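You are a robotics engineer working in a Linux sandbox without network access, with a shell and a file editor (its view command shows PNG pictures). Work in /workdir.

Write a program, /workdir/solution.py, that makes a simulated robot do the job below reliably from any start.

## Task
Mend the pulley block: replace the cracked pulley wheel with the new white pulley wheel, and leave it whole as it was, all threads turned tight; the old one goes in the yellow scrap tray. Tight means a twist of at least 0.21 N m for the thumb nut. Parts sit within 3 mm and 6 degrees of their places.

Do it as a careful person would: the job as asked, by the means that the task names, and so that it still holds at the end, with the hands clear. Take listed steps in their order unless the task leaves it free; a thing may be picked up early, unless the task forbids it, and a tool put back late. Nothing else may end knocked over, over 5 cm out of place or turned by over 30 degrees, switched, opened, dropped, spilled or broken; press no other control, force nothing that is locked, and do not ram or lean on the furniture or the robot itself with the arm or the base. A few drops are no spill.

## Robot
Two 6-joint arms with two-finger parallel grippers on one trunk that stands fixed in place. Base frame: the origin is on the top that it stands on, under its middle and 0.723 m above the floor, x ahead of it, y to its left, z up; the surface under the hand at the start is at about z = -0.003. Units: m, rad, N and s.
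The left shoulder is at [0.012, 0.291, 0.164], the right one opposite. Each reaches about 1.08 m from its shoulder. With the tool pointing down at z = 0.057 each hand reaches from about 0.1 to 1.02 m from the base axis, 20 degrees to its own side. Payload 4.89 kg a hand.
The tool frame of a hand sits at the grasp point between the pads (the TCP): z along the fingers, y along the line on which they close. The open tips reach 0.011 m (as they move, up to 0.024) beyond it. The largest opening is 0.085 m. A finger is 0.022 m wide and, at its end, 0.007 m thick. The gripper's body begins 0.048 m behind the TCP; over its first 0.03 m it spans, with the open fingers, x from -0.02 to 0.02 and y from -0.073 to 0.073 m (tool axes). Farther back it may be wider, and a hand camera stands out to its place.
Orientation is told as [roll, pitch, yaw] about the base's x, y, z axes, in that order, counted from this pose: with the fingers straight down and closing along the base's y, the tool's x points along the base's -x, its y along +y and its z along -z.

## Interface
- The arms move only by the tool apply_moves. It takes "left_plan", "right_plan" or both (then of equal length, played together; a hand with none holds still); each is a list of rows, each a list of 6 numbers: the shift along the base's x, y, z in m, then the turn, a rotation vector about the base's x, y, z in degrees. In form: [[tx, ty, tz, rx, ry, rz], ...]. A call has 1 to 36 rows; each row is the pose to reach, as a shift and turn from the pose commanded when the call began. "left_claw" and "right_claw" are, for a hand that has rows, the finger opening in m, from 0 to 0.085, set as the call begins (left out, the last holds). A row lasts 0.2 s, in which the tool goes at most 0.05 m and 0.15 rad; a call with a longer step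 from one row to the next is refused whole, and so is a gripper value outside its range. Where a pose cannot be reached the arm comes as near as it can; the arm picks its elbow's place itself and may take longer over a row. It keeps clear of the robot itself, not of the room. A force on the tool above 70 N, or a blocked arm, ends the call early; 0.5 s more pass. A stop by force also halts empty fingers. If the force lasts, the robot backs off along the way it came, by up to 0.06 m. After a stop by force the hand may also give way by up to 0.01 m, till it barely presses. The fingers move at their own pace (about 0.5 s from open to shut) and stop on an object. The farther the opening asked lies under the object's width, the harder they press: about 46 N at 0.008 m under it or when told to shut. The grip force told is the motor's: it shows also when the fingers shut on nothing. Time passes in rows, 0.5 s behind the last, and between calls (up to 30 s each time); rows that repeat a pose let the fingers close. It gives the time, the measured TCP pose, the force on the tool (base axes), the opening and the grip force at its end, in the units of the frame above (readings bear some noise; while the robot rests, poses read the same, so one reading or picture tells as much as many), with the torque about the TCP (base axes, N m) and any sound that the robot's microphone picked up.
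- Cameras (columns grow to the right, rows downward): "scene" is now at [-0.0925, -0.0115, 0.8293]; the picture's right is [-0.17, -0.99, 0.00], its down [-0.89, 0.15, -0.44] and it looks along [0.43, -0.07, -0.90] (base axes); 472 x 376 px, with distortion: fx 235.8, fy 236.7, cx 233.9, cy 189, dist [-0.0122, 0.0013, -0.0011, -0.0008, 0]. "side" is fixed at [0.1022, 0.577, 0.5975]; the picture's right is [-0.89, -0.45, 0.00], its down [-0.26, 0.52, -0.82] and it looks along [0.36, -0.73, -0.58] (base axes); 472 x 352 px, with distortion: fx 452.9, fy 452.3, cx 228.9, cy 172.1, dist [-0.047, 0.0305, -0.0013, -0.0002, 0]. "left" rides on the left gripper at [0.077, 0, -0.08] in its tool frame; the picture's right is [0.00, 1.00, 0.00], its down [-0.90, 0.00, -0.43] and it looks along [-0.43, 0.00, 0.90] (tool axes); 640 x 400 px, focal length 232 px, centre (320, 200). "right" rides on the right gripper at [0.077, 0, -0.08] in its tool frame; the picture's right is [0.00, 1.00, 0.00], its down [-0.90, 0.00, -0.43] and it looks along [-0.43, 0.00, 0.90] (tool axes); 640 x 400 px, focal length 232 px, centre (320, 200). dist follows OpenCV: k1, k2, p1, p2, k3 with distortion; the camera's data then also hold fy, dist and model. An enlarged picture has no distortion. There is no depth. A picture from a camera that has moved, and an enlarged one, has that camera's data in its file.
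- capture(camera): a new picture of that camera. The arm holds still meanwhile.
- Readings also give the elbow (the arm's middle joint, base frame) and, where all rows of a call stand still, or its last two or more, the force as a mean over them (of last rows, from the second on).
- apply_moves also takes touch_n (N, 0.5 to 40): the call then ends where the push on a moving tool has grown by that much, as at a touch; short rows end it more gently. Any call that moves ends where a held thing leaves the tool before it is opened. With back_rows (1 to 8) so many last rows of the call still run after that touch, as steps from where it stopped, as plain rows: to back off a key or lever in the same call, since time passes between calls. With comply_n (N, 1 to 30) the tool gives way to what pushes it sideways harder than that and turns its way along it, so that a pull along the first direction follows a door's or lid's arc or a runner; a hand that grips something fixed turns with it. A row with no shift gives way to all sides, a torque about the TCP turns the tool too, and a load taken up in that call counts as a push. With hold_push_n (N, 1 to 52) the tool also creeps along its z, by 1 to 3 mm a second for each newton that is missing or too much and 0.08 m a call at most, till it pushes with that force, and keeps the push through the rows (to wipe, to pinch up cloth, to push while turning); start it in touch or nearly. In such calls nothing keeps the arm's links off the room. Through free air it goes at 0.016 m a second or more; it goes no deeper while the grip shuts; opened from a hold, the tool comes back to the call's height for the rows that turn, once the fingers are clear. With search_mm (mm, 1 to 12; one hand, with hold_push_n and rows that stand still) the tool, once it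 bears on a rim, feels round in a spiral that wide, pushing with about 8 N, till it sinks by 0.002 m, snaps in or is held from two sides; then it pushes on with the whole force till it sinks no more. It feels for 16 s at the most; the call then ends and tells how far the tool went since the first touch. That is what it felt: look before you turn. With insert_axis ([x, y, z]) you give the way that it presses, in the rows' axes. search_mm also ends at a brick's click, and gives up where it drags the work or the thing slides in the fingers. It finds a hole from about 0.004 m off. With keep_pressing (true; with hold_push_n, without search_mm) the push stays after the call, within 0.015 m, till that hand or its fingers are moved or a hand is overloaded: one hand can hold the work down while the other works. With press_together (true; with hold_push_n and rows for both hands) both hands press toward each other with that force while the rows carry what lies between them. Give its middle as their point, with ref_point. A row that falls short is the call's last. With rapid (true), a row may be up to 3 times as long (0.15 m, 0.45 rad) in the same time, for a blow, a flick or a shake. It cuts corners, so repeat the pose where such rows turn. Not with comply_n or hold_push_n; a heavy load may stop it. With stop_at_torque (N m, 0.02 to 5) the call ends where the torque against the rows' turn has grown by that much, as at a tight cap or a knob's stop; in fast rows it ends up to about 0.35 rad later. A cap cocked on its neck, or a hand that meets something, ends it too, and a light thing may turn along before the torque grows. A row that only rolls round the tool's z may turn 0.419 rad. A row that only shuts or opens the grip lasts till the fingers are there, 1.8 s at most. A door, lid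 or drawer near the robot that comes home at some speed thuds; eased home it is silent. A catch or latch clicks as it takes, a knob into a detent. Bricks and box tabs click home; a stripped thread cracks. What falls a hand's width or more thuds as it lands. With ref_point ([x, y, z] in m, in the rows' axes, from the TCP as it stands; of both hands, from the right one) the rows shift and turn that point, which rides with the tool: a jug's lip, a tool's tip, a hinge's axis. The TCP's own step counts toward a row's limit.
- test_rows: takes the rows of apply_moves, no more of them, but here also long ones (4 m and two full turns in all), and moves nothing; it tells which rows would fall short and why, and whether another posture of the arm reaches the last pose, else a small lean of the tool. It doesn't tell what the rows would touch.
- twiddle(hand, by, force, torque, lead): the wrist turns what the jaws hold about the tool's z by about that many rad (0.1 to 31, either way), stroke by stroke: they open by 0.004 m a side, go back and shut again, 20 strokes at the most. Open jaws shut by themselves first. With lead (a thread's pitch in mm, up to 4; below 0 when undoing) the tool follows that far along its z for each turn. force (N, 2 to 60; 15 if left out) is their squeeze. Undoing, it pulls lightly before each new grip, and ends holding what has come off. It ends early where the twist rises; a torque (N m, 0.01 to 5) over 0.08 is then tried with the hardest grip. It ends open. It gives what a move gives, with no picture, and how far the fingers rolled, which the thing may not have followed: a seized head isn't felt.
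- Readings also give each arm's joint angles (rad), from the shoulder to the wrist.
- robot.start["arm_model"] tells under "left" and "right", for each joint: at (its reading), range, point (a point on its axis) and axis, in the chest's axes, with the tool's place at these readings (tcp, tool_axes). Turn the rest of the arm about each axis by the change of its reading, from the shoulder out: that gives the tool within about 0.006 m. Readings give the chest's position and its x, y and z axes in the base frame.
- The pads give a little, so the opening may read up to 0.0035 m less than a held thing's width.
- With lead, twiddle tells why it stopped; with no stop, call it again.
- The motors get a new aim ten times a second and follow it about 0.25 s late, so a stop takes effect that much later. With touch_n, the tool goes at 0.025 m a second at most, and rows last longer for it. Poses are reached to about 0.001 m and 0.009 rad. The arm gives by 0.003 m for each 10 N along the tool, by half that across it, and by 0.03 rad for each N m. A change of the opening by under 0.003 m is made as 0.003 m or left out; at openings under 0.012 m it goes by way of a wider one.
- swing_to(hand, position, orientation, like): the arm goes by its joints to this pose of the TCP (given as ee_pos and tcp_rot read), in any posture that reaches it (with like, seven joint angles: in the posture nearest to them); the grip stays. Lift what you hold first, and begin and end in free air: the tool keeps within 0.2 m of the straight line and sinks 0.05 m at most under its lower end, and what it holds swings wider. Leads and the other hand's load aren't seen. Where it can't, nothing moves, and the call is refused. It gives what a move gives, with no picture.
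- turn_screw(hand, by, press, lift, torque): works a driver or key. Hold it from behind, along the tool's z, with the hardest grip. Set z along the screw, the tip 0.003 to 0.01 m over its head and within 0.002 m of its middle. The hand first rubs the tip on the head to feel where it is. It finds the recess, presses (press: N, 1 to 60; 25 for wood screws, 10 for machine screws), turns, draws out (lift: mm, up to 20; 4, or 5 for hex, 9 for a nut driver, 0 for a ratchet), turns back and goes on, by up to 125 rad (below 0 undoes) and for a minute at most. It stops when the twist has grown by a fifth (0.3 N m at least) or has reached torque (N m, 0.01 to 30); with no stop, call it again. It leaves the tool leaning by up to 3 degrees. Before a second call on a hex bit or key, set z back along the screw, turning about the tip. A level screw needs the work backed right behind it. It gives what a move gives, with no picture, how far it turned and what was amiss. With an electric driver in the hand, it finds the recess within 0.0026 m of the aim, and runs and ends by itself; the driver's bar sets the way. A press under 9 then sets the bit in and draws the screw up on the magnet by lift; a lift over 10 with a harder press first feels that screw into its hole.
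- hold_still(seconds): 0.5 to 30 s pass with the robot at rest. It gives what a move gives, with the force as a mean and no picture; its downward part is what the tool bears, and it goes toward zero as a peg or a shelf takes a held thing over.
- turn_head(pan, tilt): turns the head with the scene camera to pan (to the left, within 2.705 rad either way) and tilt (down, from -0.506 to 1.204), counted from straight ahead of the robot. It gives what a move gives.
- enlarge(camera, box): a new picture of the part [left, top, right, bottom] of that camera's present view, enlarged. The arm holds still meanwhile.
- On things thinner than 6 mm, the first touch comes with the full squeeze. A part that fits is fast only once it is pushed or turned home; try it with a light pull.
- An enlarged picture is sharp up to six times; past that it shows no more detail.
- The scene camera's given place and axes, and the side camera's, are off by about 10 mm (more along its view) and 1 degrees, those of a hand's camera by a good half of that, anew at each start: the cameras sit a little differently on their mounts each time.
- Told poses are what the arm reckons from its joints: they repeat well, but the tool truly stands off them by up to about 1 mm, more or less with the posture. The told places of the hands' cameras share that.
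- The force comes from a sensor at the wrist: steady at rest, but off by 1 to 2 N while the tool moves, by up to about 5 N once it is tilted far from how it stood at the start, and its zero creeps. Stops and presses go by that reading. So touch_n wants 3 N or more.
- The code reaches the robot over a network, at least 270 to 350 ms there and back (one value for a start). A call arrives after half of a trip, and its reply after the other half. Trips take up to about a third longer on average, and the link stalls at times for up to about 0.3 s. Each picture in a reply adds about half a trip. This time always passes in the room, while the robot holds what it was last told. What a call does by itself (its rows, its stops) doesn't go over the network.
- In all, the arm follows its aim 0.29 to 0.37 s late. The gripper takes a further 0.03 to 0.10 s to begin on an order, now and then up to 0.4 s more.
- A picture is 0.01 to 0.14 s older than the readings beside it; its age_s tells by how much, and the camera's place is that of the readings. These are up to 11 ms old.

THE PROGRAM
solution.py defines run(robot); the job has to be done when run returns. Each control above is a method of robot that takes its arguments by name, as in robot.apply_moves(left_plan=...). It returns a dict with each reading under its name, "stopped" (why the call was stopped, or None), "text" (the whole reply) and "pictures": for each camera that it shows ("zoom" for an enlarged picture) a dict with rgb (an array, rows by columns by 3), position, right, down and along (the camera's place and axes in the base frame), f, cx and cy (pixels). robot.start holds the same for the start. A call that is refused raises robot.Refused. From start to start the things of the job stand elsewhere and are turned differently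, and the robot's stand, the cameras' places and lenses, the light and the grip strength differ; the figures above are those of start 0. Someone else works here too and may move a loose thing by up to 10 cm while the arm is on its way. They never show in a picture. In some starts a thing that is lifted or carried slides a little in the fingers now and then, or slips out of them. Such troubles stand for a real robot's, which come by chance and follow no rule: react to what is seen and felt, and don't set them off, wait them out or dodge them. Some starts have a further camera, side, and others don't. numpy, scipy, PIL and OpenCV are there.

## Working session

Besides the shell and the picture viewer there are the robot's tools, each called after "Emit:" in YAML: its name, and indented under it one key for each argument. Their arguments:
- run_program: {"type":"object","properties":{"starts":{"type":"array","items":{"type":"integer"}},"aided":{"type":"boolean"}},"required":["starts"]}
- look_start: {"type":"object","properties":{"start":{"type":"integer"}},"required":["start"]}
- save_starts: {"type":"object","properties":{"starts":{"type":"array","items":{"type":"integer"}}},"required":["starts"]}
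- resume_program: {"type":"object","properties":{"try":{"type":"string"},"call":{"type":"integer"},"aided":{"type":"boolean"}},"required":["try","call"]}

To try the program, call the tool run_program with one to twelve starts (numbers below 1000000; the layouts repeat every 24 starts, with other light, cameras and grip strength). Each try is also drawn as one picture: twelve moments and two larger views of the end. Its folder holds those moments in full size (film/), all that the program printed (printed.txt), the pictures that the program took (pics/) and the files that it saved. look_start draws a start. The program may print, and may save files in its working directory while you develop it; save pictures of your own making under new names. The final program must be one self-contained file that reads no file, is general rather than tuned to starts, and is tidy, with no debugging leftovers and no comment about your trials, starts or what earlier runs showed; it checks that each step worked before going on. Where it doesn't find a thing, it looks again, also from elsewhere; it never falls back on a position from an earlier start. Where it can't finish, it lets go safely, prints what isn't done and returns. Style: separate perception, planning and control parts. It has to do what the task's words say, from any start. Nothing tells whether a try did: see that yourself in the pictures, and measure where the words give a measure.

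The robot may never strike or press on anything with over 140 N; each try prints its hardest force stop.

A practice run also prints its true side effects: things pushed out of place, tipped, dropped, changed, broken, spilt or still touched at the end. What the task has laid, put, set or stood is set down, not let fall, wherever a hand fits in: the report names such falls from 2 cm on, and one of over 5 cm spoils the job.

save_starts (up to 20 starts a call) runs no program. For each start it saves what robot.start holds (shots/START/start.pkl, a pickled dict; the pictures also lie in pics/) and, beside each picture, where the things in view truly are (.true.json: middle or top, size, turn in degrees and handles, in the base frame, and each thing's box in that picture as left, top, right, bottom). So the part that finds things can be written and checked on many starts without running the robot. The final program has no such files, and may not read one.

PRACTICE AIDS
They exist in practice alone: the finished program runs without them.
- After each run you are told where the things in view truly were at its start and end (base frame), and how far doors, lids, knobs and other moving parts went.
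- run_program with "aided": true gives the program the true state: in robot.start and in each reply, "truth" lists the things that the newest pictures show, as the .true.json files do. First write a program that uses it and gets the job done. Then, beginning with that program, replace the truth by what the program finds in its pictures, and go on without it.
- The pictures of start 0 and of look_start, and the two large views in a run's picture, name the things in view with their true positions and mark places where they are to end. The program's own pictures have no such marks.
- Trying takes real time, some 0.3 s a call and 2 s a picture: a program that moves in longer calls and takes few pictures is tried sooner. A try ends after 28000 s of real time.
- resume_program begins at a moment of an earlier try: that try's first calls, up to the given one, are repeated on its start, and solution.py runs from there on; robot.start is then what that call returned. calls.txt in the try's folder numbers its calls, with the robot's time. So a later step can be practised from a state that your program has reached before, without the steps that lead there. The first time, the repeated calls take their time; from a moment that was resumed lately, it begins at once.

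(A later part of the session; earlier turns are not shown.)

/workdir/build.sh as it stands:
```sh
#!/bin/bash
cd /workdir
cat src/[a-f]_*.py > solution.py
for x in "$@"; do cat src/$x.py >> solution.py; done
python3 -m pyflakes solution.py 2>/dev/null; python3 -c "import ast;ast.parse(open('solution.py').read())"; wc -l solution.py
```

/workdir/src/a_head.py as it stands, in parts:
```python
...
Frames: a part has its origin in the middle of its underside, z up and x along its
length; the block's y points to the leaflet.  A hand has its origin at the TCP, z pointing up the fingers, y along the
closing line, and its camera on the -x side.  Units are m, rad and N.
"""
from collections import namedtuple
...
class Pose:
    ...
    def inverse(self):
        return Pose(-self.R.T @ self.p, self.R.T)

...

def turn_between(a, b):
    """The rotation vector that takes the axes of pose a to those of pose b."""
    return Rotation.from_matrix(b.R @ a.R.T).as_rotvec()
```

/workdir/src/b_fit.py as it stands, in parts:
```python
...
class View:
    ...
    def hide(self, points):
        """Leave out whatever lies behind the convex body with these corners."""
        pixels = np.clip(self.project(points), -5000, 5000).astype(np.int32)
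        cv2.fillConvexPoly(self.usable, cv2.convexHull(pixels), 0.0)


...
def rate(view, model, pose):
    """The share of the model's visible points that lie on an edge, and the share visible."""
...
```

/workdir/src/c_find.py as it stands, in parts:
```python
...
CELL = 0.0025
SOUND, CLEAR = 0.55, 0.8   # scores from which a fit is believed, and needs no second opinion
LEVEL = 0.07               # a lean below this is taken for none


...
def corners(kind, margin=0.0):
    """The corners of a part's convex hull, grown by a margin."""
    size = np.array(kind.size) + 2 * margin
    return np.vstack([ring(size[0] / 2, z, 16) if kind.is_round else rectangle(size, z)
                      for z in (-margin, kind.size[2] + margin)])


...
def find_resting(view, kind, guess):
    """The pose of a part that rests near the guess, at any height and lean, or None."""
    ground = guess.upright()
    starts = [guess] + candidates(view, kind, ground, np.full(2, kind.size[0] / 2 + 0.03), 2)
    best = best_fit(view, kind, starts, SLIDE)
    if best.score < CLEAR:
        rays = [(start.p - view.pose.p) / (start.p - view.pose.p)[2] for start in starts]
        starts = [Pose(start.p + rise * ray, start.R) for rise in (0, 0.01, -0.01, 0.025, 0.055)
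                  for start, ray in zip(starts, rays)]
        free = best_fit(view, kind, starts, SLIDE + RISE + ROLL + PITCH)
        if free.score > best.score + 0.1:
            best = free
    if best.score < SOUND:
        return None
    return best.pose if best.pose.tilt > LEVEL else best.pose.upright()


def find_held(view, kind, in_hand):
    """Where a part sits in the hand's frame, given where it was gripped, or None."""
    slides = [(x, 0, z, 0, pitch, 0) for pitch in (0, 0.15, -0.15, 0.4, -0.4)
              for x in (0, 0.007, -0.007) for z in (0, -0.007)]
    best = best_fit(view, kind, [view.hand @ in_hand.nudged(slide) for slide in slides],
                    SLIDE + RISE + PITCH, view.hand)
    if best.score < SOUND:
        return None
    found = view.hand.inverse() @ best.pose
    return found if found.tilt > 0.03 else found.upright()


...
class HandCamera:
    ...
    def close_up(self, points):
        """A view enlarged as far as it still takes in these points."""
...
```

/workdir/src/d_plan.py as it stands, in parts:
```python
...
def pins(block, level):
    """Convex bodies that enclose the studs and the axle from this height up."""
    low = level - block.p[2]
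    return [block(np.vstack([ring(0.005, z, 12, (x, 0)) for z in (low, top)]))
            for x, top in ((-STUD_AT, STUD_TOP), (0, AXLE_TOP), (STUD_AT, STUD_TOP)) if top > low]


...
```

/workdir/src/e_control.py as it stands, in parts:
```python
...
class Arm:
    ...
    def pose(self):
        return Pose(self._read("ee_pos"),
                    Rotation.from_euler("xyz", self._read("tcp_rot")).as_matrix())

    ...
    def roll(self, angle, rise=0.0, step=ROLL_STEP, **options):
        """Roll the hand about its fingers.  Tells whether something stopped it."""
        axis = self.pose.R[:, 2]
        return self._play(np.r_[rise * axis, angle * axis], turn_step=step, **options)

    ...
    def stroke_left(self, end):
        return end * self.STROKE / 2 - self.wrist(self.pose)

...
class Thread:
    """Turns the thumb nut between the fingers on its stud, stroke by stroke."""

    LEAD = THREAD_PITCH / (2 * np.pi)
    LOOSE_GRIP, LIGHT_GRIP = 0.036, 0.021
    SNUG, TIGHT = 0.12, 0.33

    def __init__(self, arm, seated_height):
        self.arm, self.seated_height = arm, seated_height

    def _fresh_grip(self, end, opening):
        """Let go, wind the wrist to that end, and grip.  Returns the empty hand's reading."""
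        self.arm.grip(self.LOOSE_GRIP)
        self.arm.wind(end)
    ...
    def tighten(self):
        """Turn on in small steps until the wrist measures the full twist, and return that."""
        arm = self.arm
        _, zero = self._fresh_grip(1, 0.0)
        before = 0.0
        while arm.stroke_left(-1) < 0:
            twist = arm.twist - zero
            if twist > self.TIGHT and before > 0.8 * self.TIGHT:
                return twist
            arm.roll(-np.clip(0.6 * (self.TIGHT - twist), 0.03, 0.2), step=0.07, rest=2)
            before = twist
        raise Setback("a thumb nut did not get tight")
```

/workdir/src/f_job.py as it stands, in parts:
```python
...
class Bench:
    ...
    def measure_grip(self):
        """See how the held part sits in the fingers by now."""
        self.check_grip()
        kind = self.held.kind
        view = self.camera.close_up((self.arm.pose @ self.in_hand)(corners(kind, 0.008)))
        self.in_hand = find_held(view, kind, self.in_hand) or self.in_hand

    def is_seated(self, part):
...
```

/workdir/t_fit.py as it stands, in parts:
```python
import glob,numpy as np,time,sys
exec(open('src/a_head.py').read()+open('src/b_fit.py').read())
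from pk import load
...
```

View /workdir/pics/w247.png

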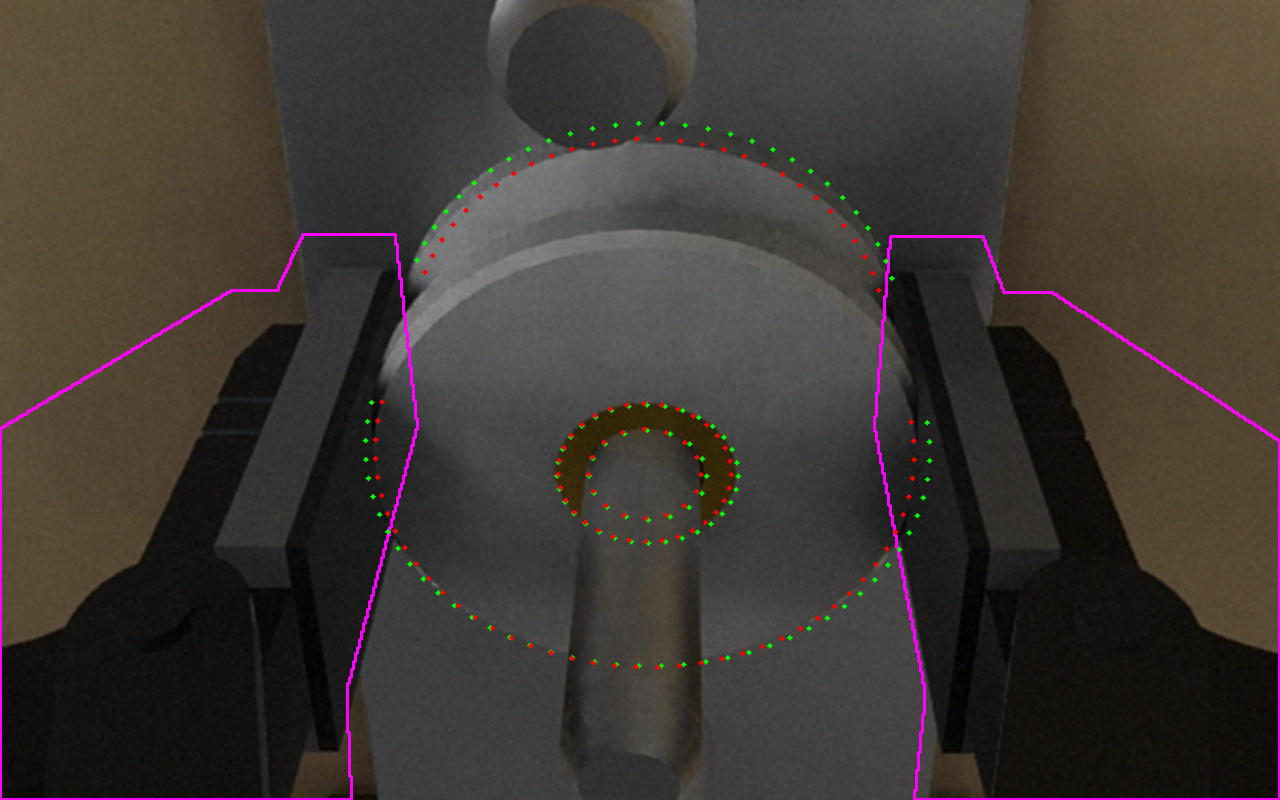

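```bash
cd /workdir && cat > solution.py <<'EOF'
import numpy as np
def run(robot):
    def nut():
        r=robot.capture(camera="left"); p=np.array(robot.start["left_ee_pos"])
        t=min((t for t in r["truth"] if "nut" in t["name"]),key=lambda t:np.linalg.norm(np.array(t["centre"])-p))
        return t.get("yaw"), t["centre"][2]
    print(nut())
    for i in range(22):
        r=robot.apply_moves(left_plan=[[0,0,0,0,0,-4]]*3)
        m=[r["left_moment"][2]]+[robot.hold_still(seconds=s)["left_moment"][2] for s in (0.5,0.5,2)]
        extra=[l[:100] for l in r["text"].split("\n") if not l.startswith(("left_","right_","chest","head","time_s"))]
        print(i,m,r["left_grip_width"],nut(),extra)
    robot.apply_moves(left_plan=[[0]*6],left_claw=0.04)
EOF
```

```text
(no output)
```

Emit:
resume_program:
  try: "010_start5"
  call: 384
  aided: true

```text
start 5: the program ran to its end; ended at 883 s after 112 calls; force stops 0; side effects: none; picture: runs/011_start5/film.png
truly, at the start (base frame, m): pulley wheel middle [0.178, -0.303, 0.015], turned -131.0 degrees; pulley wheel middle [0.253, -0.12, 0.04], turned -90.0 degrees; pulley cover middle [0.253, -0.12, 0.057], turned -90.0 degrees; distance sleeve middle [0.253, -0.058, 0.031], turned -90.0 degrees; distance sleeve middle [0.253, -0.182, 0.031], turned -90.0 degrees; thumb nut middle [0.253, -0.058, 0.071], turned -90.0 degrees; thumb nut middle [0.253, -0.182, 0.071], turned -90.0 degrees; cracked pulley wheel middle [0.253, -0.12, 0.02], turned -90.0 degrees; yellow scrap tray top [0.382, 0.016, 0.009], turned -90.0 degrees; pulley block leaflet middle [0.593, -0.118, 0.129], turned -90.0 degrees; orange sock middle [0.252, -0.473, 0.025], its own corners (two of the hem, then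 the upper outer ends) [[0.221, -0.524, 0.006], [0.285, -0.436, 0.004], [0.249, -0.416, 0.002], [0.302, -0.44, 0.011]], the middle of its top edge [0.279, -0.507, 0.028], 28% lying open; orange sock middle [0.491, -0.445, 0.015], its own corners (two of the hem, then the upper outer ends) [[0.408, -0.486, 0.006], [0.506, -0.47, 0.022], [0.488, -0.456, 0.002], [0.5, -0.401, 0.002]], the middle of its top edge [0.497, -0.393, 0.026], 38% lying open; sock tray middle [0.475, -0.444, 0.009], turned -90.0 degrees; linen tray middle [0.255, -0.47, 0.009], turned -90.0 degrees; scrap tray middle [0.382, 0.016, 0.018], turned -90.0 degrees; napkin middle [0.523, 0.219, 0.013], its own corners [[0.557, 0.191, 0.002], [0.462, 0.176, -0.003], [0.459, 0.263, 0.04], [0.565, 0.216, -0.003]], 25% lying open
truly, at the end (base frame, m): pulley wheel middle [0.252, -0.119, 0.02], turned -132.0 degrees; pulley wheel middle [0.252, -0.119, 0.04], turned -45.0 degrees; pulley cover middle [0.252, -0.119, 0.057], turned -91.0 degrees; distance sleeve middle [0.253, -0.057, 0.031], turned -90.0 degrees; distance sleeve middle [0.252, -0.182, 0.031], turned -90.0 degrees; thumb nut middle [0.253, -0.057, 0.071], turned -16.0 degrees; thumb nut middle [0.37, -0.179, 0.014], turned 22.0 degrees; cracked pulley wheel middle [0.381, 0.015, 0.019], turned -90.0 degrees; yellow scrap tray top [0.382, 0.016, 0.009], turned -90.0 degrees; pulley plate middle [0.252, -0.119, 0.041], turned -90.0 degrees; pulley block board middle [0.322, -0.12, 0.004], turned -90.0 degrees; scrap tray middle [0.382, 0.016, 0.018], turned -90.0 degrees; tea towel middle [0.223, 0.215, 0.015], its own corners [[0.244, 0.262, 0.029], [0.186, 0.239, -0.003], [0.12, 0.149, 0.013], [0.29, 0.132, -0.003]], 22% lying open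; face cloth middle [0.38, 0.225, 0.02], its own corners [[0.402, 0.173, 0.025], [0.347, 0.222, -0.001], [0.368, 0.162, 0.002], [0.486, 0.237, -0.001]], 24% lying open; pulley block leaflet middle [0.593, -0.118, 0.129], turned -90.0 degrees; orange sock middle [0.491, -0.445, 0.015], its own corners (two of the hem, then the upper outer ends) [[0.408, -0.486, 0.006], [0.506, -0.47, 0.022], [0.488, -0.456, 0.002], [0.5, -0.401, 0.002]], the middle of its top edge [0.497, -0.393, 0.026], 38% lying open
 joints allow a turn about the tool's z of: [5.236, -0.698]"]
1 [0.23, 0.15, 0.13, 0.12] 0.0272 (13.0, 0.071) ["left joints allow a turn about the tool's z of: [5.236, -0.873]"]
2 [0.3, 0.21, 0.22, 0.15] 0.0272 (9.0, 0.071) ["left joints allow a turn about the tool's z of: [5.061, -0.873]"]
3 [0.35, 0.24, 0.17, 0.17] 0.0272 (5.0, 0.071) ["left joints allow a turn about the tool's z of: [5.061, -0.873]"]
4 [0.41, 0.24, 0.22, 0.2] 0.0272 (2.0, 0.071) ["left joints allow a turn about the tool's z of: [4.887, -1.047]"]
5 [0.49, 0.3, 0.24, 0.2] 0.0272 (-2.0, 0.071) ["left joints allow a turn about the tool's z of: [4.887, -1.047]"]
6 [0.53, 0.32, 0.31, 0.28] 0.0276 (-4.0, 0.071) ["left joints allow a turn about the tool's z of: [4.887, -1.222]"]
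7 [0.43, 0.39, 0.29, 0.19] 0.0276 (-5.0, 0.071) ["left joints allow a turn about the tool's z of: [4.712, -1.222]"]
8 [0.37, 0.24, 0.19, 0.13] 0.028 (-5.0, 0.071) ["left joints allow a turn about the tool's z of: [4.712, -1.222]"]
9 [0.33, 0.22, 0.15, 0.13] 0.028 (-6.0, 0.071) ["left joints allow a turn about the tool's z of: [4.538, -1.396]"]
10 [0.22, 0.13, 0.1, 0.15] 0.028 (-6.0, 0.071) ["left joints allow a turn about the tool's z of: [4.538, -1.396]"]
11 [0.22, 0.21, 0.09, -0.01] 0.0276 (-6.0, 0.071) ["left joints allow a turn about the tool's z of: [4.538, -1.571]"]
12 [0.19, 0.13, 0.08, -0.03] 0.0272 (-6.0, 0.071) ["left joints allow a turn about the tool's z of: [4.363, -1.571]"]
13 [0.03, -0.03, -0.07, -0.08] 0.0268 (-6.0, 0.071) ["left joints allow a turn about the tool's z of: [4.363, -1.571]"]
14 [-0.03, -0.06, -0.03, -0.06] 0.0264 (-5.0, 0.071) ["left joints allow a turn about the tool's z of: [4.189, -1.745]"]
15 [0.37, 0.24, 0.23, 0.2] 0.026 (-6.0, 0.071) ["left joints allow a turn about the tool's z of: [4.189, -1.745]"]
16 [0.37, 0.34, 0.1, 0.22] 0.026 (-8.0, 0.071) ["left joints allow a turn about the tool's z of: [4.189, -1.92]"]
17 [0.5, 0.39, 0.32, 0.28] 0.0264 (-12.0, 0.071) ["left joints allow a turn about the tool's z of: [4.014, -1.92]"]
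18 [0.49, 0.27, 0.34, 0.24] 0.0264 (-14.0, 0.071) ["left joints allow a turn about the tool's z of: [4.014, -1.92]"]
19 [0.56, 0.24, 0.3, 0.35] 0.0268 (-15.0, 0.071) ["left joints allow a turn about the tool's z of: [3.84, -2.094]"]
20 [0.44, 0.16, 0.15, 0.3] 0.0272 (-16.0, 0.071) ["left joints allow a turn about the tool's z of: [3.84, -2.094]"]
21 [0.39, 0.36, 0.19, 0.26] 0.0276 (-16.0, 0.071) ["left joints allow a turn about the tool's z of: [3.84, -2.269]"]
```

```bash
cd /workdir && python3 - <<'EOF'
import re
def sub(f,a,b):
    s=open(f).read(); assert s.count(a)==1,(f,a); open(f,'w').write(s.replace(a,b))
sub('src/c_find.py','''SOUND, CLEAR = 0.55, 0.8   # scores from which a fit is believed, and needs no second opinion
''','''SOUND, CLEAR = 0.55, 0.8   # scores from which a fit is believed, and needs no second opinion
LEAD = 0.15                # by so much an unexpected pose has to fit better than the expected one
''')
sub('src/c_find.py','if free.score > best.score + 0.1:','if free.score > best.score + LEAD:')
sub('src/c_find.py','''    """Where a part sits in the hand's frame, given where it was gripped, or None."""
''','''    """Where a part sits in the hand's frame, given where it sat before."""
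''')
sub('src/c_find.py','''    if best.score < SOUND:
        return None
    found = view.hand.inverse() @ best.pose
''','''    before = rate(view, kind.edges, view.hand @ in_hand)
    if best.score < np.clip(before.score + LEAD, SOUND, CLEAR):
        return in_hand
    found = view.hand.inverse() @ best.pose
''')
sub('src/f_job.py','''        view = self.camera.close_up((self.arm.pose @ self.in_hand)(corners(kind, 0.008)))
        self.in_hand = find_held(view, kind, self.in_hand) or self.in_hand
''','''        pose = self.arm.pose @ self.in_hand
        view = self.camera.close_up(pose(corners(kind, 0.008)))
        for pin in pins(self.block, pose.p[2] + kind.size[2]):
            view.hide(pin)
        self.in_hand = find_held(view, kind, self.in_hand)
''')
sub('src/e_control.py','''        before = 0.0
        while arm.stroke_left(-1) < 0:
            twist = arm.twist - zero
            if twist > self.TIGHT and before > 0.8 * self.TIGHT:
                return twist
            arm.roll(-np.clip(0.6 * (self.TIGHT - twist), 0.03, 0.2), step=0.07, rest=2)
            before = twist
''','''        twists = [0.0]
        while arm.stroke_left(-1) < 0:
            arm.roll(-np.clip(0.6 * (self.TIGHT - max(twists)), 0.06, 0.2), step=0.07, rest=2)
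            twists.append(arm.twist - zero)
            if sorted(twists)[-2] > self.TIGHT:
                return sorted(twists)[-2]
''')
sub('src/e_control.py','until the wrist measures the full twist, and return that.','until the wrist has twice measured the full twist.')
sub('src/e_control.py','0.12, 0.33','0.12, 0.30')
sub('src/a_head.py','''length; the block's y points to the leaflet.  A hand has its origin at the TCP, z pointing up the fingers, y along the
closing line, and its camera on the -x side.  Units are m, rad and N.''','''length; the block's y points to the leaflet.  A hand has its origin at the TCP, z
pointing up the fingers, y along the closing line, and its camera on the -x side.
Units are m, rad and N.''')
sub('src/a_head.py','''


def turn_between''','''
def turn_between''')
EOF
sed -i 's/^LEAD = 0.15 /MARGIN = 0.15/; s/score + LEAD/score + MARGIN/' src/c_find.py; sed -i 's/^MARGIN = 0.15               #/MARGIN = 0.15              #/' src/c_find.py; grep -n "MARGIN" src/c_find.py; sed -n 95,107p src/a_head.py; ./build.sh z_dev
```

```text
22:MARGIN = 0.15              # by so much an unexpected pose has to fit better than the expected one
133:        if free.score > best.score + MARGIN:
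147:    if best.score < np.clip(before.score + MARGIN, SOUND, CLEAR):
        return float(np.arccos(np.clip(self.R[2, 2], -1, 1)))


def apart(a, b):
    """Distance between two poses as seen from above."""
    return float(np.linalg.norm((a.p - b.p)[:2]))


def turn_between(a, b):
    """The rotation vector that takes the axes of pose a to those of pose b."""
    return Rotation.from_matrix(b.R @ a.R.T).as_rotvec()
1475 solution.py
```

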